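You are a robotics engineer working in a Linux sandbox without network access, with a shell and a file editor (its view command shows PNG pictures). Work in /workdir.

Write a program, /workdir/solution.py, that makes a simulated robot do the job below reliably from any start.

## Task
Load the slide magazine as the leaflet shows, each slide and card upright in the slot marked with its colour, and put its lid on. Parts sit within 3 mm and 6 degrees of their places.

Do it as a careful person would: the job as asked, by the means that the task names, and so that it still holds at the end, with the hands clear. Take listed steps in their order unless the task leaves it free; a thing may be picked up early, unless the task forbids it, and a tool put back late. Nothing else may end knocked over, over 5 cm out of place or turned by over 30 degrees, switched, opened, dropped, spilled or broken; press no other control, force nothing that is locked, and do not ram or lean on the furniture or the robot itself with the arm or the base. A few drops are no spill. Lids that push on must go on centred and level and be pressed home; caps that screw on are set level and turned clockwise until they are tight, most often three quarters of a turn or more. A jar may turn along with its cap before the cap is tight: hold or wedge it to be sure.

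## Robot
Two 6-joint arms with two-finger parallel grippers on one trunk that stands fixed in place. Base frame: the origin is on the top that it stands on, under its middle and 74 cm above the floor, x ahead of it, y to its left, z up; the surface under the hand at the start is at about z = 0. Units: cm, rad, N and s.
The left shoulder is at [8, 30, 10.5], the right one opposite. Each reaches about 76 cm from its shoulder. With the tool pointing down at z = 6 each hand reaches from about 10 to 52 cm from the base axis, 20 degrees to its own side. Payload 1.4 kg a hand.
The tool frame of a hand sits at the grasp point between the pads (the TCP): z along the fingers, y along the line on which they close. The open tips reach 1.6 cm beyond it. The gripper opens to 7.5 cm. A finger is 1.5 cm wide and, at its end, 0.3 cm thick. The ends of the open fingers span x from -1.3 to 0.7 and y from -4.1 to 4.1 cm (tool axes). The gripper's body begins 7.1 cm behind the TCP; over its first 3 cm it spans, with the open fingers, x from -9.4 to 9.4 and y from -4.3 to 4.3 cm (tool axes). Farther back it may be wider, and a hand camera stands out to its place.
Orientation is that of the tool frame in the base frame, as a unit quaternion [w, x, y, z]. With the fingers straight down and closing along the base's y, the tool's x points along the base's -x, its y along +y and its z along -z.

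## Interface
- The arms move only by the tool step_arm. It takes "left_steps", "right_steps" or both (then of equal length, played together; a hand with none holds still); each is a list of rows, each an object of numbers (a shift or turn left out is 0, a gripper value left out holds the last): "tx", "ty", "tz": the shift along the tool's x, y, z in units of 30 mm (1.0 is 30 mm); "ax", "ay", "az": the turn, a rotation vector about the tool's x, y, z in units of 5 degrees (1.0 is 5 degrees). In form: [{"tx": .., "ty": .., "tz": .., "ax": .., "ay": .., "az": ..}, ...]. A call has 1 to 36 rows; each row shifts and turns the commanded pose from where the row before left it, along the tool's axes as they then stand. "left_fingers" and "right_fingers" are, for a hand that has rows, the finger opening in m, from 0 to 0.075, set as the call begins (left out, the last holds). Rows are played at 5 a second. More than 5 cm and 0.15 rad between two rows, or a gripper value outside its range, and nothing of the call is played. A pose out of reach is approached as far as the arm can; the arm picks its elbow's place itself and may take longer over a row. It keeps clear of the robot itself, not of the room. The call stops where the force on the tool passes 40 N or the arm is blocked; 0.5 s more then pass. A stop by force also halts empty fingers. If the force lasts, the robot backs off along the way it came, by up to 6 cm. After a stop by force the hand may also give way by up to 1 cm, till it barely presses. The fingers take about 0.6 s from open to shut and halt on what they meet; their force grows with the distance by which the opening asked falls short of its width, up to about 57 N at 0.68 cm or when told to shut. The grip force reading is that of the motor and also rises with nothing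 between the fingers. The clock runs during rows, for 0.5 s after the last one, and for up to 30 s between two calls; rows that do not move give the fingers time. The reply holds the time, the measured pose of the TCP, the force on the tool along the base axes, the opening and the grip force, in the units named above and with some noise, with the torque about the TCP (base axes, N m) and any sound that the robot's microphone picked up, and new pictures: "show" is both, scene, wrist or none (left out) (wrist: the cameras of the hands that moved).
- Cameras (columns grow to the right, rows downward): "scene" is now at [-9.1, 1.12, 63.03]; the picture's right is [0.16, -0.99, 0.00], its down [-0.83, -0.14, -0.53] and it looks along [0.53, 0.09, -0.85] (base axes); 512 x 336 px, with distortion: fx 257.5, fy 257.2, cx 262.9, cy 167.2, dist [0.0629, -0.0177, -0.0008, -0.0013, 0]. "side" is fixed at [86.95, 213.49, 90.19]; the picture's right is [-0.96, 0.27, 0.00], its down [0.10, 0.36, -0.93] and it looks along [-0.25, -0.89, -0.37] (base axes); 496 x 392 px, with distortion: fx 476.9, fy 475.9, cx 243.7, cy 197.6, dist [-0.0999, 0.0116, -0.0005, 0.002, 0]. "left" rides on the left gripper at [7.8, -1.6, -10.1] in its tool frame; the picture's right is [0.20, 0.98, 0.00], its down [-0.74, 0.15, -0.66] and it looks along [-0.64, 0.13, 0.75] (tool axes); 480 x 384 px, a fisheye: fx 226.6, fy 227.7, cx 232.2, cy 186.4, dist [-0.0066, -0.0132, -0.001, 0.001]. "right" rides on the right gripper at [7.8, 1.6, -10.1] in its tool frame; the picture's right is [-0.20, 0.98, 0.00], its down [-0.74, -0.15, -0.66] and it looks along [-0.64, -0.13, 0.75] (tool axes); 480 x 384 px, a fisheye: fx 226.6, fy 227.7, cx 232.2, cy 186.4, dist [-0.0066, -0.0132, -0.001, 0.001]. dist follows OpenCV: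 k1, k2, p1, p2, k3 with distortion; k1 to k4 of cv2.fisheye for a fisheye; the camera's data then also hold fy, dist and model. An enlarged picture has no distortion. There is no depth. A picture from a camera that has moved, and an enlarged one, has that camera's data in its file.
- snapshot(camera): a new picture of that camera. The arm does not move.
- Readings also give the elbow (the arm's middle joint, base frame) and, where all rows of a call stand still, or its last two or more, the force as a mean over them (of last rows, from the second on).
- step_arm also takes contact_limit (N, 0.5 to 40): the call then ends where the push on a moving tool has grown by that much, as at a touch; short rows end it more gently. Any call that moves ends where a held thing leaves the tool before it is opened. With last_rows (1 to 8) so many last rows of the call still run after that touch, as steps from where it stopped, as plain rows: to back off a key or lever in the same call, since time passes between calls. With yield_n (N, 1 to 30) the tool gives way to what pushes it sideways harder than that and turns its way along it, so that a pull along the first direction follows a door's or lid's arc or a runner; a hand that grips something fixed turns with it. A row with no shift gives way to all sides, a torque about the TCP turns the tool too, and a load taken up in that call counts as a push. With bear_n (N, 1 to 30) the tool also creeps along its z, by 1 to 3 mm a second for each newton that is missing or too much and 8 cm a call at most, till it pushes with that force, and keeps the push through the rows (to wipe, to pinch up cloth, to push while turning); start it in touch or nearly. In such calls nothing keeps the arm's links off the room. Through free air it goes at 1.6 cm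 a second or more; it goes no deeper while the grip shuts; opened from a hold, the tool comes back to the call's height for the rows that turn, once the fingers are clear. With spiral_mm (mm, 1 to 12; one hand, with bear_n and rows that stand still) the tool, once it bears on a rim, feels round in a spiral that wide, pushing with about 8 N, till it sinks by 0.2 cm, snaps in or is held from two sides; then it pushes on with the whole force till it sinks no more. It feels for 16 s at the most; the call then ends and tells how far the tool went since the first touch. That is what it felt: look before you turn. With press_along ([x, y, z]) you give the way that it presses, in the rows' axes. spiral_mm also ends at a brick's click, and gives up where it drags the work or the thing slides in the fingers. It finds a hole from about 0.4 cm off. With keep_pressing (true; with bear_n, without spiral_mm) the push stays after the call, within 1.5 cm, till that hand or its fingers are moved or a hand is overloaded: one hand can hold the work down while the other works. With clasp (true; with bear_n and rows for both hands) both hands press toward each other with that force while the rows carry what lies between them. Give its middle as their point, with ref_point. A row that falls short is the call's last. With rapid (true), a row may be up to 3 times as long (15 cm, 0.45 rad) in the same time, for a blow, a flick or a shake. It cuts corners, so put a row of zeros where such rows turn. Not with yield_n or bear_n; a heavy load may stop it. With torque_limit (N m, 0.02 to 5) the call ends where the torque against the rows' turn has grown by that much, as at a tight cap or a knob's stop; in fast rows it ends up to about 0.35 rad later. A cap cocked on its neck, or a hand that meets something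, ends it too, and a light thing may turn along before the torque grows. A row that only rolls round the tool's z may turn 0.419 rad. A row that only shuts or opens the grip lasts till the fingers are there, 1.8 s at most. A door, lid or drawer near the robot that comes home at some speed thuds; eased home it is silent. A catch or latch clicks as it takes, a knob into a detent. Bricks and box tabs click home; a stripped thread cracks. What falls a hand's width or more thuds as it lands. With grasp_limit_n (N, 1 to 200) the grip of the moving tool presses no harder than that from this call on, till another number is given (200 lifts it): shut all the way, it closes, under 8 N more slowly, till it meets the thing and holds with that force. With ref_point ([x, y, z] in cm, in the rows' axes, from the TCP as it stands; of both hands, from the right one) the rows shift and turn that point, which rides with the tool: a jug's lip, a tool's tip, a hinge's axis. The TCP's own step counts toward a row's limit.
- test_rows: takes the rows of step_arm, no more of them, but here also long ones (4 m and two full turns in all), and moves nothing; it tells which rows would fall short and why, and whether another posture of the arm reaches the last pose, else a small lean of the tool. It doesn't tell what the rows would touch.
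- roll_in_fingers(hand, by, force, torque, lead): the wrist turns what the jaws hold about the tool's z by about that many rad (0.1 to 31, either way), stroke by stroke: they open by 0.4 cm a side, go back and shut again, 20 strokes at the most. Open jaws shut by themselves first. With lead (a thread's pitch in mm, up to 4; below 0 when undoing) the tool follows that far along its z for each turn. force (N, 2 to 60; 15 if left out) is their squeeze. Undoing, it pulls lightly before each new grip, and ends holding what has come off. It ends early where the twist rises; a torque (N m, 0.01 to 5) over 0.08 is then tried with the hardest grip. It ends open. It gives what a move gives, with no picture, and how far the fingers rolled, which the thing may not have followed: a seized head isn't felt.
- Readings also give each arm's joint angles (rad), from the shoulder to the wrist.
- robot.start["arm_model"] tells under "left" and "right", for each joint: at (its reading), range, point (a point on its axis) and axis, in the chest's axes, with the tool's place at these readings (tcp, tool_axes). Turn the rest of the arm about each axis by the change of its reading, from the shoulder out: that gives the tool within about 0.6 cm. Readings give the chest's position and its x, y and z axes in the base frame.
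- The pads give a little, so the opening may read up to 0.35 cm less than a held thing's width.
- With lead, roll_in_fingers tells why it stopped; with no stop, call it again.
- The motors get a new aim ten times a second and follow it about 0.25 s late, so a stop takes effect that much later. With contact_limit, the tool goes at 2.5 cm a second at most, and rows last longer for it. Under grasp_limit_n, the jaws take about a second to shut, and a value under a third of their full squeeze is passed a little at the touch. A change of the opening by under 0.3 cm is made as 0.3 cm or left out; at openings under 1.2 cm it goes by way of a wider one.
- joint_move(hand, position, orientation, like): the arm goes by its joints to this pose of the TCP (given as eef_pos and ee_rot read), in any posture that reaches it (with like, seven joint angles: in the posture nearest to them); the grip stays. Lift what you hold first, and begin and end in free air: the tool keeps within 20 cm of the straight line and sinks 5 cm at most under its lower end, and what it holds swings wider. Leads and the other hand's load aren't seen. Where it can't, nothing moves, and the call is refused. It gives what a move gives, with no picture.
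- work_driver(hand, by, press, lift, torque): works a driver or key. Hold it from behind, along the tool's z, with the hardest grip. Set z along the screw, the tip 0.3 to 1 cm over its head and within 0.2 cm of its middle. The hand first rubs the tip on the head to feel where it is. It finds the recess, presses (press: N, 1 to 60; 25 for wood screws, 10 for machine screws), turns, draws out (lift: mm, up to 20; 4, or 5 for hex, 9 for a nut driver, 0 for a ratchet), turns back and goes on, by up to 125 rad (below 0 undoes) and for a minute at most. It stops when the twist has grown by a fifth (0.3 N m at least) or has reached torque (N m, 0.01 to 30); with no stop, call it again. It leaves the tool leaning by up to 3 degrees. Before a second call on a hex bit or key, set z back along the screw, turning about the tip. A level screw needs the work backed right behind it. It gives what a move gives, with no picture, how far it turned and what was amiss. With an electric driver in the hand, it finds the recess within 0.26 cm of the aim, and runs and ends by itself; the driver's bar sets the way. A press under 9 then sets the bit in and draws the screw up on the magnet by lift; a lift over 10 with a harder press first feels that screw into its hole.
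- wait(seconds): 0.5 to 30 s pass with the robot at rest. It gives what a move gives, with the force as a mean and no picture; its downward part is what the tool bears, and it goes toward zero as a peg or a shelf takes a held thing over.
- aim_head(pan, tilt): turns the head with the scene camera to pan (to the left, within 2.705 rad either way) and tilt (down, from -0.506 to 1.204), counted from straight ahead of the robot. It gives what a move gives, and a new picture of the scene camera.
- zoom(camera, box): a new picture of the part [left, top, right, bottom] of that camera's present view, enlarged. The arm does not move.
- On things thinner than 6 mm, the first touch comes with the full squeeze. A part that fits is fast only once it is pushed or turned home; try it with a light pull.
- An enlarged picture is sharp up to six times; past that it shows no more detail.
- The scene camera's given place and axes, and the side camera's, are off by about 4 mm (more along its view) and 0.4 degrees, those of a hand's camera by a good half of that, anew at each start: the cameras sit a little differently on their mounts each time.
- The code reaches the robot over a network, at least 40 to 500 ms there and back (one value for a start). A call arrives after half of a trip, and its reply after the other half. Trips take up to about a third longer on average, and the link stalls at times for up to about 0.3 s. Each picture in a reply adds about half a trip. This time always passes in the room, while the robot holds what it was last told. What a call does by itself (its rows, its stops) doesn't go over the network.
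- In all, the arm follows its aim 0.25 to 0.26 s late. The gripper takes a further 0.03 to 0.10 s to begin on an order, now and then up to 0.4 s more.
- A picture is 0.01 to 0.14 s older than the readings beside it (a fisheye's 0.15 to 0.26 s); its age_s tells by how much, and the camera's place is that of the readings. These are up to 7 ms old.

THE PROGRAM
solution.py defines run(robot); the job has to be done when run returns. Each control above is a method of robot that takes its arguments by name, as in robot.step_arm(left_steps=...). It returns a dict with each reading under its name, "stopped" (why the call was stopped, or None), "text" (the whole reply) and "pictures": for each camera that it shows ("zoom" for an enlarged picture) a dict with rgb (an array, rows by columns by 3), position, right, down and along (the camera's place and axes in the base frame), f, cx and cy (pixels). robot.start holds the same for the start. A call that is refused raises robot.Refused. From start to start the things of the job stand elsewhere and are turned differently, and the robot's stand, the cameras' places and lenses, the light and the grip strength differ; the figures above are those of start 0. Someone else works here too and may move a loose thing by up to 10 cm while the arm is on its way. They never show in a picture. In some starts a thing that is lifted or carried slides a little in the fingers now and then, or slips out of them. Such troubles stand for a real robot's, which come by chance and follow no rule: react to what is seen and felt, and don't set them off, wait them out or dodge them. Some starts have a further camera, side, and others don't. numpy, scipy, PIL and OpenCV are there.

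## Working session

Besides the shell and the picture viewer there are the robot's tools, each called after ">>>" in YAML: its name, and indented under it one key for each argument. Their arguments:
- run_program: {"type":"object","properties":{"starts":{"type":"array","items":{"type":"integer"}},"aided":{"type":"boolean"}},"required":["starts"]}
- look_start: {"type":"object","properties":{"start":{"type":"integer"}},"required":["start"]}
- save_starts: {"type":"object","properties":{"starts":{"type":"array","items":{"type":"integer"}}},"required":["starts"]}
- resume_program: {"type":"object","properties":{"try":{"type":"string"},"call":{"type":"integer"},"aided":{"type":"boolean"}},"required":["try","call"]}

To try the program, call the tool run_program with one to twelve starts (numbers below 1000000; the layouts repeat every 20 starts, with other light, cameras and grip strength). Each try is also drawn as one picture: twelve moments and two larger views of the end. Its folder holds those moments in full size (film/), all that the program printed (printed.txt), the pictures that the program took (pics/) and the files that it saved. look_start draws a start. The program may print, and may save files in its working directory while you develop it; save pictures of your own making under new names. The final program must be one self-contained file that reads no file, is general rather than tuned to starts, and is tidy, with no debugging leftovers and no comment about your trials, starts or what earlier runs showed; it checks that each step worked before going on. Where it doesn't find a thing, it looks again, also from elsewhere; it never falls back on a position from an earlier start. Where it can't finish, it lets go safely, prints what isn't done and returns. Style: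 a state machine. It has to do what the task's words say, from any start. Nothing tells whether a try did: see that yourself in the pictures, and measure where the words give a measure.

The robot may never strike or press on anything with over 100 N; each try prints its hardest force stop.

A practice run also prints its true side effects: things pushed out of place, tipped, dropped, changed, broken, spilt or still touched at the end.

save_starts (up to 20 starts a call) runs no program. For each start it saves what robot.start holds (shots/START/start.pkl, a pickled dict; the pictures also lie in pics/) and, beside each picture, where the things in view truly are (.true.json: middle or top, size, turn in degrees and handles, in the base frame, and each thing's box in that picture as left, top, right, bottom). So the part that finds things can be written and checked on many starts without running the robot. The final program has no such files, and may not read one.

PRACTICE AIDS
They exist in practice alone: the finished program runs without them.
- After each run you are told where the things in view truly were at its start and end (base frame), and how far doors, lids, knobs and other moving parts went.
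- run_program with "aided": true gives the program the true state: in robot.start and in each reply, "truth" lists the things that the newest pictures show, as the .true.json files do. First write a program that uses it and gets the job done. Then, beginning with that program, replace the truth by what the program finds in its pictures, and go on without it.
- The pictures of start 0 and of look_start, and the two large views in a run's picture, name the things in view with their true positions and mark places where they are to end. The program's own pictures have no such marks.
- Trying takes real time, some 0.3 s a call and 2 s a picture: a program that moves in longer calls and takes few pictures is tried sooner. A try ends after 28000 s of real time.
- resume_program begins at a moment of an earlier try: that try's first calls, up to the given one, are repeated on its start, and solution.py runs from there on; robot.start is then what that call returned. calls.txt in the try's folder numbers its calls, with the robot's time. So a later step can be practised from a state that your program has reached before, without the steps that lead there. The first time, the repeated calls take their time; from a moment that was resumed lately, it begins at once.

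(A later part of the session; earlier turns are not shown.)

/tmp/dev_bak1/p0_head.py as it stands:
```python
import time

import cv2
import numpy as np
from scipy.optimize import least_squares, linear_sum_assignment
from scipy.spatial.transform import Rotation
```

```bash
cd /workdir/dev; ls; wc -l p[0-9]*.py; cat p0_head.py p1_geom.py p2_kin.py
```

```text
al.py
b.sh
c1.py
c2.py
c3.py
c4.py
c5.py
calib.py
col.py
col2.py
col3.py
col4.py
col5.py
col6.py
col7.py
col8.py
cp.py
dbg1.py
dd.py
devlog.py
drops.py
e1.py
e10.py
e11.py
e12.py
e2.py
e3.py
e4.py
e5.py
e6.py
e7.py
e8.py
e9.py
ed.py
ev.py
f1.py
faces.py
feas.py
fuzz.py
fv.py
held.py
k1.py
k2.py
k3.py
k4.py
k5.py
k6.py
kin0.py
lab.py
lib.py
m1.py
m2.py
m3.py
m4.py
mT.pkl
magT.pkl
mall.sh
mock.py
mock0.py
mont.py
mv.py
neg.py
old_p3.txt
old_p4.txt
old_p9.txt
out.pkl
p0_head.py
p1_geom.py
p2_kin.py
p3_fit.py
p4_kit.py
p4b_fallen.py
p5_belief.py
p6_arm.py
p7_cell.py
p8_plan.py
p9_job.py
pl.py
pv.py
reach.py
reach2.py
rf.py
rf2.py
same.py
sc.py
sh.py
sharp.py
show.sh
slips.py
sm.py
stats.py
sv.py
t.py
t1.py
t2.py
t3.py
truth.py
util.py
wides.py
x1.py
x2.py
x3.py
x4.py
x5.py
x6.py
x7.py
    11 p0_head.py
   194 p1_geom.py
   104 p2_kin.py
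   274 p3_fit.py
   175 p4_kit.py
   142 p4b_fallen.py
    80 p5_belief.py
   288 p6_arm.py
   230 p7_cell.py
   224 p8_plan.py
   312 p9_job.py
  2034 total
"""Loads the slide magazine in the leaflet's order and puts its lid on.

Models of the things are fitted to the pictures, and one filter learns their poses together with the errors of the
arms and the cameras. The state machine is the class Job at the end. Units are cm, rad and N.
"""
from functools import cached_property

import cv2
import numpy as np
from scipy.optimize import linear_sum_assignment
from scipy.spatial.transform import Rotation

# ---------------------------------------------------------------- poses and cameras

UP = np.array([0.0, 0.0, 1.0])


def turn(vector):
    return Rotation.from_rotvec(vector).as_matrix()


def turn_of(R):
    return Rotation.from_matrix(R).as_rotvec()


def pose(R=np.eye(3), p=(0, 0, 0)):
    """A pose, or a stack of them for a stack of rotations."""
    T = np.zeros(R.shape[:-2] + (4, 4))
    T[..., :3, :3], T[..., :3, 3], T[..., 3, 3] = R, p, 1
    return T


def shift(x=0.0, y=0.0, z=0.0):
    return pose(p=(x, y, z))


def flat(x, y, yaw, z=0.0):
    return pose(turn([0, 0, yaw]), (x, y, z))


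def twist(v):
    return pose(turn(v[..., 3:]), v[..., :3])


def untwist(T):
    return np.r_[T[:3, 3], turn_of(T[:3, :3])]


def inv(T):
    return pose(T[:3, :3].T, -T[:3, :3].T @ T[:3, 3])


def apply(T, points):
    return np.asarray(points, float) @ T[:3, :3].T + T[:3, 3]


def heading(T):
    return float(np.arctan2(T[1, 0] - T[0, 1], T[0, 0] + T[1, 1]))


def levelled(T, z=0.0):
    return flat(T[0, 3], T[1, 3], heading(T), z)


def apart(A, B):
    """Distance (cm) and angle (rad) between two poses."""
    return np.linalg.norm(A[:3, 3] - B[:3, 3]), np.linalg.norm(turn_of(A[:3, :3].T @ B[:3, :3]))


def between(A, B, share):
    return A @ twist(share * untwist(inv(A) @ B))


def wrap(angle, period=2 * np.pi):
    return (angle + period / 2) % period - period / 2


def grid(*axes):
    return np.stack(np.meshgrid(*axes, indexing="ij"), -1).reshape(-1, len(axes))


HALF_TURN, QUARTER_TURN = flat(0, 0, np.pi), flat(0, 0, np.pi / 2)


class Picture:
    """A picture with its lens; T is the camera's pose as the robot reads it."""

    def __init__(self, data):
        self.rgb = np.asarray(data["rgb"])
        self.height, self.width = self.rgb.shape[:2]
        axes = np.c_[data["right"], data["down"], data["along"]]
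        self.T = pose(Rotation.from_matrix(axes).as_matrix(), data["position"])
        self.f = np.array([data["f"], data.get("fy", data["f"])], float)
        self.c = np.array([data["cx"], data["cy"]], float)
        self.model, self.k = data.get("model"), data.get("dist")
        self.blurs = {}

    def pixels(self, X):
        """Pixels of points that are given in the camera's frame."""
        xy, z = X[..., :2], X[..., 2:]
        if self.model == "fisheye":
            r = np.maximum(np.linalg.norm(xy, axis=-1, keepdims=True), 1e-9)
            t = np.arctan2(r, z)
            xy = xy / r * t * (1 + sum(k * t ** (2 * i + 2) for i, k in enumerate(self.k)))
        else:
            xy = xy / np.maximum(z, 1e-3)
            if self.model == "radial":
                r2 = np.minimum((xy ** 2).sum(-1, keepdims=True), 2.5)
                xy = xy * (1 + self.k[0] * r2 + self.k[1] * r2 ** 2)
        return xy * self.f + self.c

    def project(self, points):
        return self.pixels(apply(inv(self.T), points))

    def rays(self, uv):
        """Directions, in the camera's frame, through these pixels."""
        want = (np.asarray(uv, float) - self.c) / self.f
        xy = want.copy()
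        for _ in range(8):
            r2 = (xy ** 2).sum(-1, keepdims=True)
            xy = want / (1 + self.k[0] * r2 + self.k[1] * r2 ** 2) if self.model else want
        if self.model == "fisheye":
            t = np.maximum(np.linalg.norm(xy, axis=-1, keepdims=True), 1e-9)
            return np.concatenate([xy / t * np.sin(t), np.cos(t)], -1)
        return np.concatenate([xy, np.ones_like(xy[..., :1])], -1)

    def frame(self, X, margin=0.02):
        """The box whose enlargement shows these points, which are given in the camera's frame."""
        slopes, size = np.clip(X[:, :2] / np.maximum(X[:, 2:], 1), -1.6, 1.6), [self.width, self.height] * 2
        want = np.r_[slopes.min(0) - margin, slopes.max(0) + margin]
        aim = want.copy()
        for _ in range(8):
            x, y = (aim[:2] + aim[2:]) / 2
            sides = self.pixels(np.array([[aim[0], y, 1], [x, aim[1], 1], [aim[2], y, 1], [x, aim[3], 1]]))
            box = np.clip(sides[range(4), [0, 1, 0, 1]], [0, 0, 24, 24], np.subtract(size, [24, 24, 0, 0]))
            got = self.rays(grid(box[::2], box[1::2]))
            got = got[:, :2] / np.maximum(got[:, 2:], 0.2)
            aim += 0.6 * (want - np.r_[got.min(0), got.max(0)])
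        box[2:] = np.maximum(box[2:], box[:2] + 24)
        return [int(v) for v in box.round()]

    def inside(self, uv, margin=1.0):
        return ((uv >= margin) & (uv <= np.array([self.width, self.height]) - 1 - margin)).all(-1)

    def cast(self):
        """The light's colour and strength, going by the yellow table top."""
        rgb = self.rgb[::6, ::6].reshape(-1, 3) / 255
        top = (rgb[:, 1] > 0.75 * rgb[:, 0]) & (rgb[:, 2] < 0.8 * rgb[:, 1]) & (rgb[:, 1] > 0.4)
        return np.median(rgb[top], axis=0) / TOP if top.sum() > 50 else np.ones(3)

    @cached_property
    def softness(self):
        """How many times wider its edges are than those of a sharp picture."""
        grey = self.rgb.mean(2, dtype=np.float32)
        fine, coarse = (cv2.dilate(np.hypot(*np.gradient(cv2.GaussianBlur(grey, (0, 0), blur))), np.ones((5, 5))) + 1e-3
                        for blur in (0.7, 2.5))
        return float(np.clip(3.1 * np.median((coarse / fine)[coarse >= np.percentile(coarse, 92)]), 1, 1.8))

    def sample(self, uv, blur=0.7):
        """Colours (0..1) at these pixels."""
        if blur not in self.blurs:
            self.blurs[blur] = cv2.GaussianBlur(self.rgb.astype(np.float32) / 255, (0, 0), blur)
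        count = uv.size // 2
        at = np.zeros((count // 1024 + 1, 1024, 2), np.float32)
        at.reshape(-1, 2)[:count] = np.clip(uv.reshape(-1, 2), -9, 9999)
        out = cv2.remap(self.blurs[blur], at, None, cv2.INTER_LINEAR, borderMode=cv2.BORDER_REPLICATE)
        return out.reshape(-1, 3)[:count].reshape(uv.shape[:-1] + (3,))


class Box:
    """A box about the origin of T, with half sizes, and its colour where that is known."""

    def __init__(self, T, half, colour=None):
        self.T, self.half, self.colour = T, np.asarray(half, float), colour

    @classmethod
    def spanning(cls, low, high, colour=None):
        low, high = np.array(low, float), np.array(high, float)
        return cls(shift(*(low + high) / 2), np.abs(high - low) / 2, colour)

    def at(self, T):
        return Box(T @ self.T, self.half, self.colour)

    def grown(self, by):
        return Box(self.T, self.half + by, self.colour)

    def corners(self):
        return apply(self.T, grid([-1, 1], [-1, 1], [-1, 1]) * self.half)

    def distance(self, points):
        d = np.abs((points - self.T[:3, 3]) @ self.T[:3, :3]) - self.half
        return np.linalg.norm(np.maximum(d, 0), axis=-1) + np.minimum(d.max(-1), 0)

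    def depth(self, points):
        """Where the rays from the origin through these points enter the box, as shares of the way to them."""
        eye, d = inv(self.T)[:3, 3], points @ self.T[:3, :3]
        d = np.where(np.abs(d) < 1e-9, 1e-9, d)
        t0, t1 = (-self.half - eye) / d, (self.half - eye) / d
        enter, leave = np.minimum(t0, t1).max(-1), np.maximum(t0, t1).min(-1)
        return np.where((leave > enter) & (enter > 0), enter, np.inf)


def seen(points, boxes):
    """Whether points can be seen from the origin, past these boxes."""
    return np.all([np.ones(len(points), bool)] + [box.depth(points) > 1 for box in boxes], axis=0)

# ---------------------------------------------------------------- the arms' geometry

JOINTS = [0, 1, 3, 4, 5, 6]
TIP = 1.6


def about(axis, angle):
    """A stack of rotations about one coordinate axis."""
    R = np.zeros(np.shape(angle) + (3, 3))
    i, j = (axis + 1) % 3, (axis + 2) % 3
    R[..., axis, axis] = 1
    R[..., i, i] = R[..., j, j] = np.cos(angle)
    R[..., j, i] = np.sin(angle)
    R[..., i, j] = -R[..., j, i]
    return R


class Chain:
    """Closed-form kinematics of one arm, and the balls that stand for its bulk."""

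    def __init__(self, start, hand):
        model = start["arm_model"][hand]
        chest = np.array(start["chest position"], float)
        q, points = np.array(model["at"])[JOINTS], np.array(model["point"])[JOINTS] + chest
        self.limits = np.array(model["range"])[JOINTS]
        self.side = float(np.sign(model["axis"][0][2]))
        self.foot = np.array([points[0, 0], points[0, 1], 0.0])
        shoulder, elbow, wrist, bend = (points[1:5] - self.foot) @ about(2, self.side * q[0])
        self.shoulder = shoulder * [1, 0, 1]
        self.upper, self.fore = np.linalg.norm(elbow - shoulder), np.linalg.norm(wrist - elbow)
        self.kink = np.arctan2(*(wrist - elbow)[::2]) - q[1] - q[2]
        self.neck = (bend - wrist) @ about(1, q[1:4].sum())[:, 2]
        self.tool = np.zeros(3)
        T = self.forward(q)
        self.tool = (np.array(model["tcp"]) + chest - T[:3, 3]) @ T[:3, :3]
        camera = Picture(start["pictures"][hand]).T
        self.camera = inv(self.forward(q)) @ camera

    def frames(self, q):
        """Positions and axes of the upper arm, forearm, wrist and tool."""
        q = np.asarray(q, float)
        swing = about(2, self.side * q[..., 0])
        p1, R1 = self.foot + swing @ self.shoulder, swing @ about(1, q[..., 1])
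        p2, R2 = p1 + self.upper * R1[..., 2], R1 @ about(1, q[..., 2] + self.kink)
        p3, R3 = p2 + self.fore * R2[..., 2], R2 @ about(1, q[..., 3] - self.kink)
        R4 = R3 @ about(0, self.side * (q[..., 4] - np.pi / 2)) @ about(2, self.side * q[..., 5])
        return (p1, R1), (p2, R2), (p3, R3), (p3 + self.neck * R3[..., 2] + R4 @ self.tool, R4)

    def forward(self, q):
        p, R = self.frames(q)[3]
        return pose(R, p)

    def jacobian(self, q):
        """Shift and turn of the TCP along the base axes, for each joint."""
        (p1, R1), (p2, _), (p3, R3), (p, R) = self.frames(q)
        bend = p3 + self.neck * R3[:, 2]
        axes = np.array([self.side * UP, R1[:, 1], R1[:, 1], R1[:, 1], self.side * R3[:, 0], self.side * R[:, 2]])
        return np.vstack([np.cross(axes, p - np.array([self.foot, p1, p2, p3, bend, bend])).T, axes.T])

    def inverse(self, T):
        """Joint angles for these poses, and the room (rad) to the nearest limit; below 0 is out of reach."""
        R = T[..., :3, :3]
        bend = T[..., :3, 3] - R @ self.tool - self.foot
        yaw = np.arctan2(bend[..., 1], bend[..., 0])
        local = about(2, -yaw) @ R
        pitch = np.arctan2(local[..., 0, 2], local[..., 2, 2]) % (2 * np.pi)
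        lean = -np.arcsin(np.clip(local[..., 1, 2], -1, 1))
        rest = about(0, -lean) @ about(1, -pitch) @ local
        out = np.hypot(bend[..., 0], bend[..., 1]) - self.neck * np.sin(pitch) - self.shoulder[0]
        up = bend[..., 2] - self.neck * np.cos(pitch) - self.shoulder[2]
        cos = (out ** 2 + up ** 2 - self.upper ** 2 - self.fore ** 2) / (2 * self.upper * self.fore)
        fold = np.arccos(np.clip(cos, -1, 1))
        lift = np.arctan2(out, up) - np.arctan2(self.fore * np.sin(fold), self.upper + self.fore * np.cos(fold))
        q = np.stack([self.side * yaw, lift, fold - self.kink, pitch - lift - fold + self.kink,
                      np.pi / 2 + self.side * lean, self.side * np.arctan2(rest[..., 1, 0], rest[..., 0, 0])], -1)
        return q, np.where(cos > 1, -0.3 - (cos - 1), self.room(q))

    def room(self, q):
        room = np.minimum(q - self.limits[:, 0], self.limits[:, 1] - q).min(-1)
        out = (self.shoulder[0] + self.upper * np.sin(q[..., 1]) + self.fore * np.sin(q[..., 1] + q[..., 2] + self.kink)
               + self.neck * np.sin(q[..., 1:4].sum(-1)))
        return np.minimum(np.minimum(room, q[..., 2] + self.kink - 0.3), (out - 6) / 25)

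    def hand_balls(self, opening):
        """Balls (x, y, z, radius) that fill the hand, in the tool frame."""
        balls = [(-4.45, 0, z, 3.1) for z in (-16.5, -14, -11.5)]
        balls += [(x, y, -8.7, 1.8) for x in (-7.6, -4.3, -0.8) for y in (-2.8, 0, 2.8)]
        lens = self.camera[:3, 3]
        balls += [(*lens, 2.2), (*(lens + [-3.5, 0, -0.8]), 1.0), (*(lens + [-6, 0, -1.3]), 1.0)]
        for z, back, radius in ((1.2, -0.3, 0.4), (0.3, -0.9, 0.45), (-0.8, -1.6, 0.55), (-2.2, -2.6, 0.75),
                                (-4.0, -4.2, 1.0), (-6.2, -8.2, 1.15)):
            for x in np.linspace(back, 0.1, 2 + int(-back / 2)):
                balls += [(x, s * (opening / 2 + radius - 0.2), z, radius) for s in (-1, 1)]
        return np.array(balls)

    def balls(self, q, hand):
        """Centres and radii of the whole arm's balls; those of the links come first."""
        links = ([(0, 0, z, 4.2) for z in (4, 9, 14, 19)] + [(0, 0, self.upper, 5.0)],
                 [(-4.5, 0, 4, 4.8), (-3.5, 0, 9, 4.0), (-2.3, 0, 14.5, 3.8), (-1, 0, 20, 3.8)],
                 [(0, 0, 0, 4.6), (-3.5, 0, 4, 3.4), (-3.5, 0, self.neck, 3.6), (0, 0, self.neck, 3.6)], hand)
        centres = [p[..., None, :] + np.asarray(b)[:, :3] @ np.swapaxes(R, -1, -2)
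                   for (p, R), b in zip(self.frames(q), links)]
        return np.concatenate(centres, -2), np.concatenate([np.asarray(b)[:, 3] for b in links])
```

```bash
cd /workdir/dev; cat p3_fit.py p4_kit.py
```

```text
# ---------------------------------------------------------------- fitting a shape to a picture

class Shape:
    """What a thing looks like: short pieces of its edges, spots of known colour, and its solid boxes."""

    def __init__(self, boxes=(), ground=None):
        self.edges, self.spots, self.boxes, self.ground = np.zeros((0, 13)), np.zeros((0, 9)), list(boxes), ground

    def line(self, a, b, weight=1.0, piece=0.7, across=(0, 0, 0), step=(0, 0, 0)):
        """An edge; step is the change of colour when it is crossed along across, where that is known."""
        a, b = np.array(a, float), np.array(b, float)
        n = max(1, round(np.linalg.norm(b - a) / piece))
        rows = [np.r_[a + (b - a) * (i + 0.5) / n, (b - a) * 0.4 / n, across, step, weight] for i in range(n)]
        self.edges = np.vstack([self.edges, rows])

    def outline(self, box, weight=1.0, piece=0.7, axes=(0, 1, 2)):
        corners = box.corners()
        for axis in axes:
            bit = 4 >> axis
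            for i in range(8):
                if not i & bit:
                    self.line(corners[i], corners[i | bit], weight, piece)

    def sticker(self, x0, x1, y0, y1, z, step):
        """The rim of a flat coloured patch that faces up."""
        for a, b, across in (((x0, y0), (x1, y0), (0, 1)), ((x0, y1), (x1, y1), (0, -1)),
                             ((x0, y0), (x0, y1), (1, 0)), ((x1, y0), (x1, y1), (-1, 0))):
            self.line((*a, z), (*b, z), min(1.0, 2 * np.linalg.norm(step)), 0.75, (*across, 0), step)

    def paint(self, points, colour, facing=(0, 0, 0)):
        self.spots = np.vstack([self.spots, np.c_[points, np.tile(np.r_[colour, facing], (len(points), 1))]])

    @staticmethod
    def agreement(got, spots):
        """For each row of colours, how well its pattern agrees with that of the spots, up to 1."""
        if len(spots) < 6:
            return np.zeros(len(got))
        want = hue_space(spots[:, 3:6])
        want, got = want - want.mean(0), got - got.mean(1, keepdims=True)
        return (got * want).sum((1, 2)) / np.sqrt(((got ** 2).sum((1, 2)) + 1e-3) * (want ** 2).sum() + 1e-9)

    def corners(self):
        return np.vstack([box.corners() for box in self.boxes])

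    def filling(self):
        """Small balls (x, y, z, radius) over the first box."""
        box = self.boxes[0]
        points = grid(*[np.linspace(-h, h, 1 + int(np.ceil(h))) if h > 0.5 else [0] for h in box.half])
        return np.c_[apply(box.T, points), np.full(len(points), 0.2)]

    def add(self, other, T):
        """Takes in the edges and boxes of another shape."""
        edges = other.edges.copy()
        edges[:, :3] = apply(T, edges[:, :3])
        edges[:, 3:6], edges[:, 6:9] = edges[:, 3:6] @ T[:3, :3].T, edges[:, 6:9] @ T[:3, :3].T
        self.edges = np.vstack([self.edges, edges])
        self.boxes += [box.at(T) for box in other.boxes]


class PlainShape(Shape):
    """A shape of one colour."""

    @staticmethod
    def agreement(got, spots):
        """For each row of colours, how nearly each face has an even shade of the spots' colour, up to 1."""
        total = np.zeros(len(got))
        for facing in np.unique(spots[:, 6:], axis=0):
            face, want = got[:, (spots[:, 6:] == facing).all(1)], hue_space(spots[0, 3:6])
            middle = np.median(face, axis=1, keepdims=True)
            size = np.linalg.norm(middle, axis=2) + 1e-3
            uneven = ((face - middle) ** 2).sum(2) / (0.2 * size + 0.04) ** 2
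            unlike = (np.linalg.norm(np.cross(middle, want), axis=2) / size / np.linalg.norm(want) / 0.6) ** 2
            total += (1 / (1 + uneven) / (1 + unlike)).sum(1)
        return (total + 1.5) / (len(spots) + 3)


class Match:
    """A shape's pose T in the camera's frame, with the share of its edges that were seen there."""

    def __init__(self, T, score=0.0, colour=0.0, merit=-1.0, information=None, pull=None):
        self.T, self.score, self.colour, self.merit = T, score, colour, merit
        self.information, self.pull = information, pull


class Fitter:
    """Finds a shape in a picture, near the pose T (camera's frame); other boxes, in that frame, hide parts of it."""

    def __init__(self, picture, shape, T, hiding=()):
        self.picture, self.shape, self.T, self.hiding = picture, shape, T, list(hiding)
        self.edges = shape.edges if shape.ground is None else self.shaded()

    def shaded(self):
        """The edges, each with the step between the colours of the boxes, or the ground, on its two sides."""
        e, R, boxes = self.shape.edges.copy(), self.T[:3, :3], self.shape.boxes
        X = apply(self.T, e[:, :3])
        across = np.cross(X, e[:, 3:6] @ R.T)
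        across /= np.linalg.norm(across, axis=1, keepdims=True) + 1e-9
        colours = np.array([box.colour for box in boxes] + [self.shape.ground])
        before, after = (colours[np.argmin([box.at(self.T).depth(X + side * across) for box in boxes]
                                           + [np.full(len(X), 9.0)], axis=0)] for side in (-0.06, 0.06))
        size = np.linalg.norm(after - before, axis=1)
        e[:, 6:9], e[:, 9:12] = across @ R, (after - before) * (size[:, None] > 0.35)
        e[:, 12] *= np.where(size > 0, 1.5, 0.4)
        return e

    def visible(self, T, points):
        X = apply(T, points)
        boxes = [box.at(T).grown(-0.02) for box in self.shape.boxes] + self.hiding
        return (X[:, 2] > 1) & self.picture.inside(self.picture.pixels(X), 3) & seen(X, boxes)

    def moves(self, T, points):
        """Pixels of the points, and how they move with a small twist of the shape."""
        uv = self.picture.pixels(apply(T, points))
        steps = np.eye(6) * 1e-3
        return uv, np.stack([self.picture.pixels(apply(T @ twist(s), points)) - uv for s in steps], -1) * 1e3

    def pieces(self, T):
        """The edges in view, their pixel spans and their pixel normals."""
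        e = self.edges
        e = e[self.visible(T, np.vstack([e[:, :3] + e[:, 3:6], e[:, :3] - e[:, 3:6]])).reshape(2, -1).all(0)]
        uv = self.picture.pixels(apply(T, e[:, :3]))
        span = self.picture.pixels(apply(T, e[:, :3] + e[:, 3:6])) - uv
        length = np.linalg.norm(span, axis=1, keepdims=True)
        normal = span[:, ::-1] * [1, -1] / np.maximum(length, 1e-6)
        across = self.picture.pixels(apply(T, e[:, :3] + 0.01 * e[:, 6:9])) - uv
        normal *= np.where((across * normal).sum(1, keepdims=True) < 0, -1, 1)
        X, along = apply(T, e[:, :3]), e[:, 3:6] @ T[:3, :3].T
        facing = np.linalg.norm(np.cross(X, along), axis=1) / np.linalg.norm(X, axis=1) / np.linalg.norm(along, axis=1)
        e[:, 12] *= np.minimum(1, 1.5 * facing)
        keep = length[:, 0] > 0.2
        return e[keep], span[keep], normal[keep]

    @staticmethod
    def strength(change, step):
        """How much a change of colour over a pixel is like the edge's own, from 0 to 1."""
        size = np.linalg.norm(step, axis=-1)
        g = np.where(size > 0, np.maximum((change * step).sum(-1), 0) / (size + 1e-9), np.linalg.norm(change, axis=-1))
        return g ** 2 / (g ** 2 + (0.028 + 0.025 * size) ** 2), g

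    def landings(self, T, twists, points):
        """The pixels of the points for each twist of the shape."""
        X = points @ np.swapaxes(T[:3, :3] @ turn(twists[:, 3:]), 1, 2) + apply(T, twists[:, :3])[:, None]
        return self.picture.pixels(X)

    def likeness(self, T, twists, spots, blur):
        """For each twist of the shape, how well the spots' colours agree with the picture."""
        at = self.landings(T, twists, spots[:, :3])
        return self.shape.agreement(hue_space(self.picture.sample(at, 1.0 if spots[:, 6:].any() else blur)), spots)

    def spots(self, T):
        """The spots in view, but for those on faces that are seen edge on."""
        spots = self.shape.spots[self.visible(T, self.shape.spots[:, :3])]
        back = inv(T)[:3, 3] - spots[:, :3]
        return spots[(back * spots[:, 6:]).sum(1) >= 0.07 * np.linalg.norm(back, axis=1) * spots[:, 6:].any(1)]

    def search(self, spread, keep, tries):
        """The best few poses within the spread (a covariance of twists), looked for from coarse to fine."""
        random = np.random.default_rng(0)
        values, axes = np.linalg.eigh(spread)
        root = axes * np.sqrt(np.maximum(values, 0))
        (e, _, normal), spots = self.pieces(self.T), self.spots(self.T)
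        if len(e) < 6:
            return []

        def merit(units, blur):
            at = self.landings(self.T, units @ root.T, e[:, :3])
            change = self.picture.sample(at + normal * blur, blur) - self.picture.sample(at - normal * blur, blur)
            return (self.strength(change * 0.3, e[:, 9:12])[0] @ e[:, 12] / e[:, 12].sum()
                    + self.likeness(self.T, units @ root.T, spots, blur) - 0.004 * (units ** 2).sum(1))

        J = self.moves(self.T, e[:, :3])[1].reshape(-1, 6) @ root
        gains, ways = np.linalg.eigh(J.T @ J / len(e))
        gains, blurs = np.sqrt(np.maximum(gains, 1e-9)), [1.0, 1.0, 1.5]
        while np.maximum(1, 3 * gains / blurs[-1]).prod() > tries:
            blurs.append(1.5 * blurs[-1])
        units = random.normal(size=(tries, 6)) * 1.4
        scores, found = np.concatenate([merit(part, blurs[-1]) for part in np.array_split(units, 8)]), []
        for _ in range(3 * keep):
            best = units[np.argmax(scores)]
            scores[np.linalg.norm((units - best) @ ways * gains, axis=1) < 3 * blurs[-1]] = -9
            for blur in [blurs[-1]] + blurs[::-1]:
                near = best + random.normal(size=(90, 6)) * np.minimum(1.2 * blur / gains, 0.5) @ ways.T
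                near[0] = best
                values = merit(near, blur)
                best = near[np.argmax(values)]
            found.append((values.max(), self.T @ twist(root @ best)))
        return [T for _, T in sorted(found, key=lambda pair: -pair[0])[:keep]]

    def offsets(self, T, window):
        """For each edge in view: the offset (px) to the likeliest edge of the picture, its strength and its lever."""
        e, span, normal = self.pieces(T)
        uv, J = self.moves(T, e[:, :3])
        d = np.arange(-2.5 * window - 1.5, 2.5 * window + 1.6, 0.5)
        at = (uv[:, None, None] + d[:, None, None] * normal[:, None, None]
              + np.linspace(-1, 1, 7)[:, None] * span[:, None, None])
        profile = self.picture.sample(at).mean(2)
        power, g = self.strength((profile[:, 2:] - profile[:, :-2]) * self.picture.softness, e[:, None, 9:12])
        d = d[2:-2]
        low, mid, high = g[:, :-2], g[:, 1:-1], g[:, 2:]
        merit = np.where((mid >= low) & (mid > high), power[:, 1:-1] * np.exp(-0.5 * (d / window) ** 2), 0)
        rows, best = np.arange(len(e)), merit.argmax(1)
        fine = 0.25 * (high - low)[rows, best] / np.maximum((2 * mid - low - high)[rows, best], 1e-6)
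        power = np.where(merit[rows, best] > 0, power[rows, best + 1], 0)
        return d[best] + np.clip(fine, -0.25, 0.25), power, e[:, 12], np.einsum("ni,nij->nj", normal, J)

    def refine(self, T, spread, windows=(4, 3, 2, 1.5, 1.2, 1, 1)):
        """Draws the edges onto those of the picture, from T on."""
        prior = np.linalg.inv(spread + np.eye(6) * 1e-9)
        for window in windows:
            if len(self.pieces(T)[0]) < 6:
                return Match(T)
            d, power, weight, J = self.offsets(T, window)
            away = untwist(inv(self.T) @ T)
            step = np.zeros(6)
            for _ in range(4):
                w = weight * power / (1 + ((d - J @ step) / (0.6 * window)) ** 2) ** 2
                information = J.T @ (J * w[:, None])
                step = np.linalg.solve(information + prior, J.T @ (w * d) - prior @ away)
            T = T @ twist(step)
        d -= J @ step
        score = weight @ (power * np.exp(-0.5 * (d / self.picture.softness) ** 2)) / weight.sum()
        colour = self.likeness(T, np.zeros((1, 6)), self.spots(T), 0.7)[0]
        shown = min(1.0, weight.sum() / max(self.pieces(self.T)[0][:, 12].sum(), 1))
        return Match(T, score, colour, (score + colour) * (0.7 + 0.3 * shown), information, J.T @ (w * d))

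    def find(self, spread, keep=3, tries=2400):
        matches = [self.refine(T, spread) for T in [self.T] + self.search(spread, keep, tries)]
        return max(matches, key=lambda m: m.merit)


def sweep(picture, eye, shape, vacant, keep, margin):
    """The likeliest few vacant places of a shape on the table, by its colours and those of the bare top round it."""
    (x, y, z), t = np.abs(shape.boxes[0].corners()).max(0) + [margin, margin, 0], np.linspace(-1, 1, 7)
    spots = shape.spots[::1 + len(shape.spots) // 90, :6]
    if margin:
        ring = np.vstack([grid(x * t, [-y, y], [z / 2]), grid([-x, x], y * t, [z / 2])])
        spots = np.vstack([spots, np.c_[ring, np.tile(TOP, (len(ring), 1))]])
    xs, ys, pad = np.arange(-35.0, 121), np.arange(-100.0, 101), 30
    levels = {z: hue_space(picture.sample(picture.pixels(apply(inv(eye), grid(xs, ys, [z]))), 1.0))
              .reshape(len(xs), len(ys), 3) for z in set(spots[:, 2])}
    want = hue_space(spots[:, 3:]).astype(np.float32)
    want -= want.mean(0)
    yaws, scores = np.arange(48) * np.pi / 24, []
    for yaw in yaws:
        cells = apply(flat(pad, pad, yaw), spots[:, :3]).round().astype(int)
        got = np.stack([levels[z][i:i - 2 * pad, j:j - 2 * pad] for (i, j, _), z in zip(cells, spots[:, 2])])
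        got -= got.mean(0)
        scores.append(np.einsum("nxyc,nc->xy", got, want) / (np.einsum("nxyc,nxyc->xy", got, got) + (want ** 2).sum()))
    xs, ys = xs[pad:-pad], ys[pad:-pad]
    scores = np.ravel(np.reshape(scores, (len(yaws), -1)) * vacant(grid(xs, ys, [2.0])))
    places, found = grid(yaws, xs, ys), []
    for _ in range(keep):
        yaw, x, y = places[scores.argmax()]
        found.append(flat(x, y, yaw))
        scores[(np.hypot(*(places[:, 1:] - (x, y)).T) < 8) & (np.abs(wrap(places[:, 0] - yaw, np.pi)) < 0.6)] = -1
    return found


def hue_space(rgb):
    """Colours in terms that count hue for more than brightness."""
    return rgb @ np.array([[0.35, 1.0, 0.6], [0.35, -1.0, 0.6], [0.35, 0.0, -1.2]], np.float32)


def spread_of(cm, degrees):
    """A covariance of twists from the standard deviations along and about the axes."""
    return np.diag(np.r_[np.broadcast_to(cm, 3), np.radians(np.broadcast_to(degrees, 3))] ** 2)


def carried(spread, T):
    """The spread of twists in one frame, as twists of the frame that lies at T in it."""
    R, (x, y, z) = T[:3, :3], T[:3, 3]
    A = np.block([[R.T, R.T @ np.array([[0, z, -y], [-z, 0, x], [y, -x, 0]])], [np.zeros((3, 3)), R.T]])
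    return A @ spread @ A.T

# ---------------------------------------------------------------- the kit

ORDER = ("brown", "grey", "pink", "green", "purple", "orange", "card",
         "black", "teal", "red", "white", "blue", "yellow", "card")
PALETTE = {name: np.array(rgb) / 255 for name, rgb in {
    "brown": (112, 62, 42), "grey": (140, 140, 140), "pink": (232, 125, 165), "green": (50, 135, 50),
    "purple": (110, 55, 145), "orange": (245, 120, 35), "card": (228, 195, 125), "black": (52, 52, 50),
    "teal": (40, 170, 155), "red": (205, 45, 42), "white": (235, 232, 222), "blue": (50, 75, 175),
    "yellow": (240, 205, 35)}.items()}
PLATE, WALL, LABEL = np.array([0.76, 0.74, 0.69]), np.array([0.62, 0.59, 0.5]), np.array([0.82, 0.2, 0.19])
WOOD, TOP, TINT = np.array([0.42, 0.22, 0.13]), np.array([0.85, 0.78, 0.42]), np.array([0.62, 0.65, 0.52])
PAPER, BLACK = np.array([0.88, 0.85, 0.75]), np.array([0.13, 0.13, 0.13])
SHADES = np.linspace(-1, 0.4, 15)[:, None]

DECK, FLOOR, LEDGE, RIM = 1.62, 1.6, 2.6, 3.81
SLIDE = np.array([2.5, 0.15, 2.5])
GROOVES = ((-3.3, 0.8), (3.3, 2.0))
SEATS = [shift(x, y, z + SLIDE[2]) for (y, z), xs in zip(GROOVES, ((-12, -4, 4, 12), (-8, 0, 8))) for x in xs]
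LID_SEAT = shift(0, 0.8, LEDGE)


def slot(k):
    """Where the middle of a slide is, in the magazine's frame, when it stands in slot k."""
    return shift(0, 5.99 - 0.8 * k, FLOOR + SLIDE[2])


def magazine_shape():
    """x runs along the slots, y from the label to the far end."""
    s = Shape([Box.spanning((-5.4, -8.25, 0), (5.4, 8.25, DECK)), Box.spanning((-3.38, -5.62, 0), (3.38, 7.18, LEDGE)),
               Box.spanning((-2.95, -5.19, 0), (2.95, 6.77, 3.42)),
               *[Box.spanning((x - 0.03, -5.0, 0), (x + 0.03, 6.6, RIM)) for x in (-2.75, 2.75)],
               *[Box.spanning((-2.75, y - 0.03, 0), (2.75, y + 0.03, RIM)) for y in (-5.0, 6.6)]])
    s.sticker(-2.99, 2.99, -7.91, -6.0, DECK, LABEL - PLATE)
    s.paint(grid(np.linspace(-2.7, 2.7, 7), [-7.7, -6.25], [DECK]), LABEL)
    s.paint(grid([-4.8, -3.8, 3.8, 4.8], [-7.5, -6.5, -5.5, 7.0, 7.7], [DECK]), PLATE)
    s.paint(grid([-2.4, 0, 2.4], np.linspace(-4, 6, 5), [3.6]), WALL)
    for side in (-1, 1):
        for k, name in enumerate(ORDER):
            y = slot(k)[1, 3]
            s.sticker(*sorted((side * 3.57, side * 5.08)), y - 0.35, y + 0.35, DECK, PALETTE[name] - PLATE)
            s.paint(grid(side * np.array([3.95, 4.4, 4.85]), [y], [DECK]), PALETTE[name])
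            if k:
                crest = (side * 2.03, y + 0.4, 3.75)
                s.line(crest, (side * 2.6, *crest[1:]), 0.4)
                for flank in (y + 0.18, y + 0.62):
                    s.line((crest[0], flank, 3.42), (side * 2.6, flank, 3.42), 0.3)
                    s.line((crest[0], flank, 3.42), crest, 0.3)
        for x, z in ((3.38, LEDGE), (2.94, 3.65), (2.75, RIM)):
            s.line((side * x, -5, z), (side * x, 6.6, z), 0.5)
    for y in (-5.62, 7.18):
        s.line((-3.2, y, LEDGE), (3.2, y, LEDGE), 0.3)
    return s


def rack_shape():
    """x runs along the two grooves; the one at +y is a step higher."""
    s = Shape([Box.spanning((-15, -4.5, 0), (15, 4.5, 0.8), WOOD), Box.spanning((-15, 2.13, 0.8), (15, 4.5, 2.0), WOOD),
               *[Box.spanning((-15, y + side * 0.21, z), (15, y + side * 0.96, z + 1.2), WOOD)
                 for y, z in GROOVES for side in (-1, 1)]], TOP)
    for box in s.boxes:
        s.outline(box, 0.7, 1.5, axes=[0])
        s.outline(box, 1.0, 0.8, axes=[1, 2])
    along = np.linspace(-14, 14, 15)
    for y, z in ((-3.9, 2.0), (-1.2, 0.8), (1.0, 0.8), (2.7, 3.2), (3.9, 3.2)):
        s.paint(grid(along, [y], [z]), WOOD)
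    s.paint(grid(along, [-5.6, 5.6], [0]), TOP)
    s.paint(grid([-16.5, 16.5], [-3, 0, 3], [0]), TOP)
    return s


def slide_shape(name):
    """x runs along the top edge and y through the faces."""
    colour = PALETTE.get(name, WOOD + 0.1)
    tab = [Box.spanning((-1.25, -0.15, 2.5), (1.25, 0.15, 3.4), colour)] * (name == "card")
    s = PlainShape([Box(np.eye(4), SLIDE, colour)] + tab)
    for box in s.boxes:
        trimmed = box.grown(-0.012)
        s.outline(trimmed, 0.5, 0.6, axes=[0, 2])
        s.outline(trimmed, 2.0, axes=[1])
    window = Box(shift(0, 0, 1.05), (2.05, 0, 0.7)) if tab else Box(np.eye(4), (1.765, 0, 1.21))
    along = np.linspace(-2.35, 2.35, 20)
    s.paint(grid(along, [0], [2.5]), colour, UP)
    for side in (-1, 1):
        s.paint(grid([2.5 * side], [0], along), colour, (side, 0, 0))
        for frame in (grid(along[::2], [0.15 * side], [-2, 2.1]), grid([-2.22, 2.22], [0.15 * side], along[3:-3:2])):
            s.paint(frame, colour, (0, side, 0))
        s.outline(window.at(shift(0, 0.15 * side)), 0.15, axes=[0])
        s.outline(window.at(shift(0, 0.15 * side)), 0.3, axes=[2])
    return s


def loaded(rack, slides):
    """The shape of a rack with slides in it; each is a name and a pose."""
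    s = Shape(rack.boxes, TOP)
    s.edges, s.spots = rack.edges, rack.spots
    for name, T in slides:
        s.add(slide_shape(name), T)
        if name in PALETTE:
            frame = np.vstack([grid([-2.1, 2.1], [-0.15, 0.15], [0, 1, 2]), grid([-1, 0, 1], [-0.15, 0.15], [2]),
                               grid([-2.5, 2.5], [0], [0, 1, 2]), grid([-2, -1.5, 1.5, 2], [0], [2.5])])
            s.paint(apply(T, frame), 0.85 * PALETTE[name])
    return s


def lid_shape():
    """A hood with a bar on top."""
    s = Shape([Box.spanning((-3.3, -6.35, 0), (3.3, 6.35, 5.6)), Box.spanning((-0.6, -2.48, 5.6), (0.6, 2.48, 7.18))])
    for box in s.boxes:
        s.outline(box)
    s.paint(grid([-2.6, 2.6], np.linspace(-5.5, 5.5, 6), [5.6]), TINT)
    s.paint(grid([-1, 1], [-5.5, -4.5, 4.5, 5.5], [5.6]), TINT)
    s.paint(grid([0], np.linspace(-1.9, 1.9, 8), [7.18]), BLACK)
    return s


def leaflet_shape():
    """The board leans back along y from its foot on the x axis; a plate and a prop stand behind it."""
    board, wide, high = pose(turn([1.05, 0, 0]), (0, 0, 0.2)), 19.5, 30.4
    s = Shape([Box(board @ shift(0, high / 2, -1.55), (wide, high / 2, 1.5)),
               Box.spanning((-wide, 4, 0), (wide, 19, 6)), Box.spanning((-wide, 10, 0), (wide, 19, 16))])
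    s.outline(Box(board @ shift(0, high / 2), (wide, high / 2, 0)), 0.5, 2.0, axes=[0, 1])
    drawings = np.vstack([grid([-0.74, -0.23, 0.26, 0.75], [0.44, 0.73], [0]), grid([-0.12, 0.6], [0.15], [0])])
    blanks = np.vstack([grid([-0.45, 0.05, 0.53], [0.52, 0.8], [0]), grid([-0.45, 0.3, 0.85], [0.08, 0.2], [0]),
                        grid([0.3, 0.6, 0.9], [0.95], [0])])
    for places, colour in ((drawings, PAPER * 0.6), (blanks, PAPER)):
        for aside in (-0.7, 0.7):
            s.paint(apply(board, places * [wide, high, 0] + [aside, 0, 0]), colour)
    s.paint(grid(np.linspace(-wide, wide, 9), [-2.0], [0]), TOP)
    s.paint(grid([-wide - 2.5, wide + 2.5], [0, 2, 4], [0]), TOP)
    return s


def fingers_shape(opening):
    """The fingers' outline as the hand's camera sees it when they are wide open, in the tool frame."""
    s, darker = Shape(), np.full(3, -0.2)
    for side in (-1, 1):
        heel, toe, nail, waist, root, back = [(x, side * (opening / 2 + y), z) for x, y, z in (
            (-0.57, 0, 1.44), (0.73, 0, 1.44), (0.73, 0.26, 1.44),
            (0.75, 0.72, -1.26), (0.95, 1.43, -3.5), (-4.49, 0, -4))]
        s.line(toe, heel, 1, 0.4, (0, 0, -1), darker)
        s.line(heel, back, 1, 0.5, (1, 0, 0), darker)
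        s.line(toe, nail, 2, 0.4, (0, 0, -1), darker)
        s.line(nail, waist, 1, 0.4, (0, -side, 0), darker)
        s.line(waist, root, 1, 0.5, (0, -side, 0), darker)
    return s


def colour_misfits(picture, T, hiding):
    """How unlike the colour of each slot a slide's top edge and its face are, as far as they are in view."""
    aside = inv(T)[1, 3] / np.linalg.norm(T[:3, 3])
    edge, y = grid([-2.2, -1.9, -1.6, 1.6, 1.9, 2.2], [0], [2.5]), 0.15 * np.sign(aside)
    face = np.vstack([grid(np.linspace(-2.2, 2.2, 9), [y], [2.1]), grid([-2.2, 2.2], [y], [-0.5, 0.3, 1.1])])
    misfits = []
    for points, usual, tint in [(edge, 0, 0)] + [(face, -0.3, np.array([-0.15, 0, 0.45]))] * int(abs(aside) > 0.15):
        X = apply(T, points)
        got = picture.sample(picture.pixels(X), 0.5)[seen(X, hiding) & picture.inside(picture.pixels(X))]
        gains = np.exp(SHADES + np.minimum(SHADES, 0) * tint) * picture.cast()
        want = np.minimum(gains[:, None] * [PALETTE[name] for name in ORDER], 1)
        misfit = np.linalg.norm(hue_space(got[:, None, None] - want), axis=-1) + 0.3 * np.abs(SHADES - usual)
        if len(got) > 2:
            misfits.append(np.median(misfit.min(1), axis=0))
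    return misfits


def sort_by_colour(misfits):
    """Which of the slides goes in each slot, and by how much the next best choice falls behind."""
    costs = np.array([np.mean(rows, axis=0) if rows else np.zeros(len(ORDER)) for rows in misfits]).T
    slots, order = linear_sum_assignment(costs)
    totals = []
    for name, i in zip(ORDER, order):
        barred = costs.copy()
        barred[np.array(ORDER) == name, i] = 9
        totals.append(barred[linear_sum_assignment(barred)].sum())
    return order, min(totals) - costs[slots, order].sum()
```

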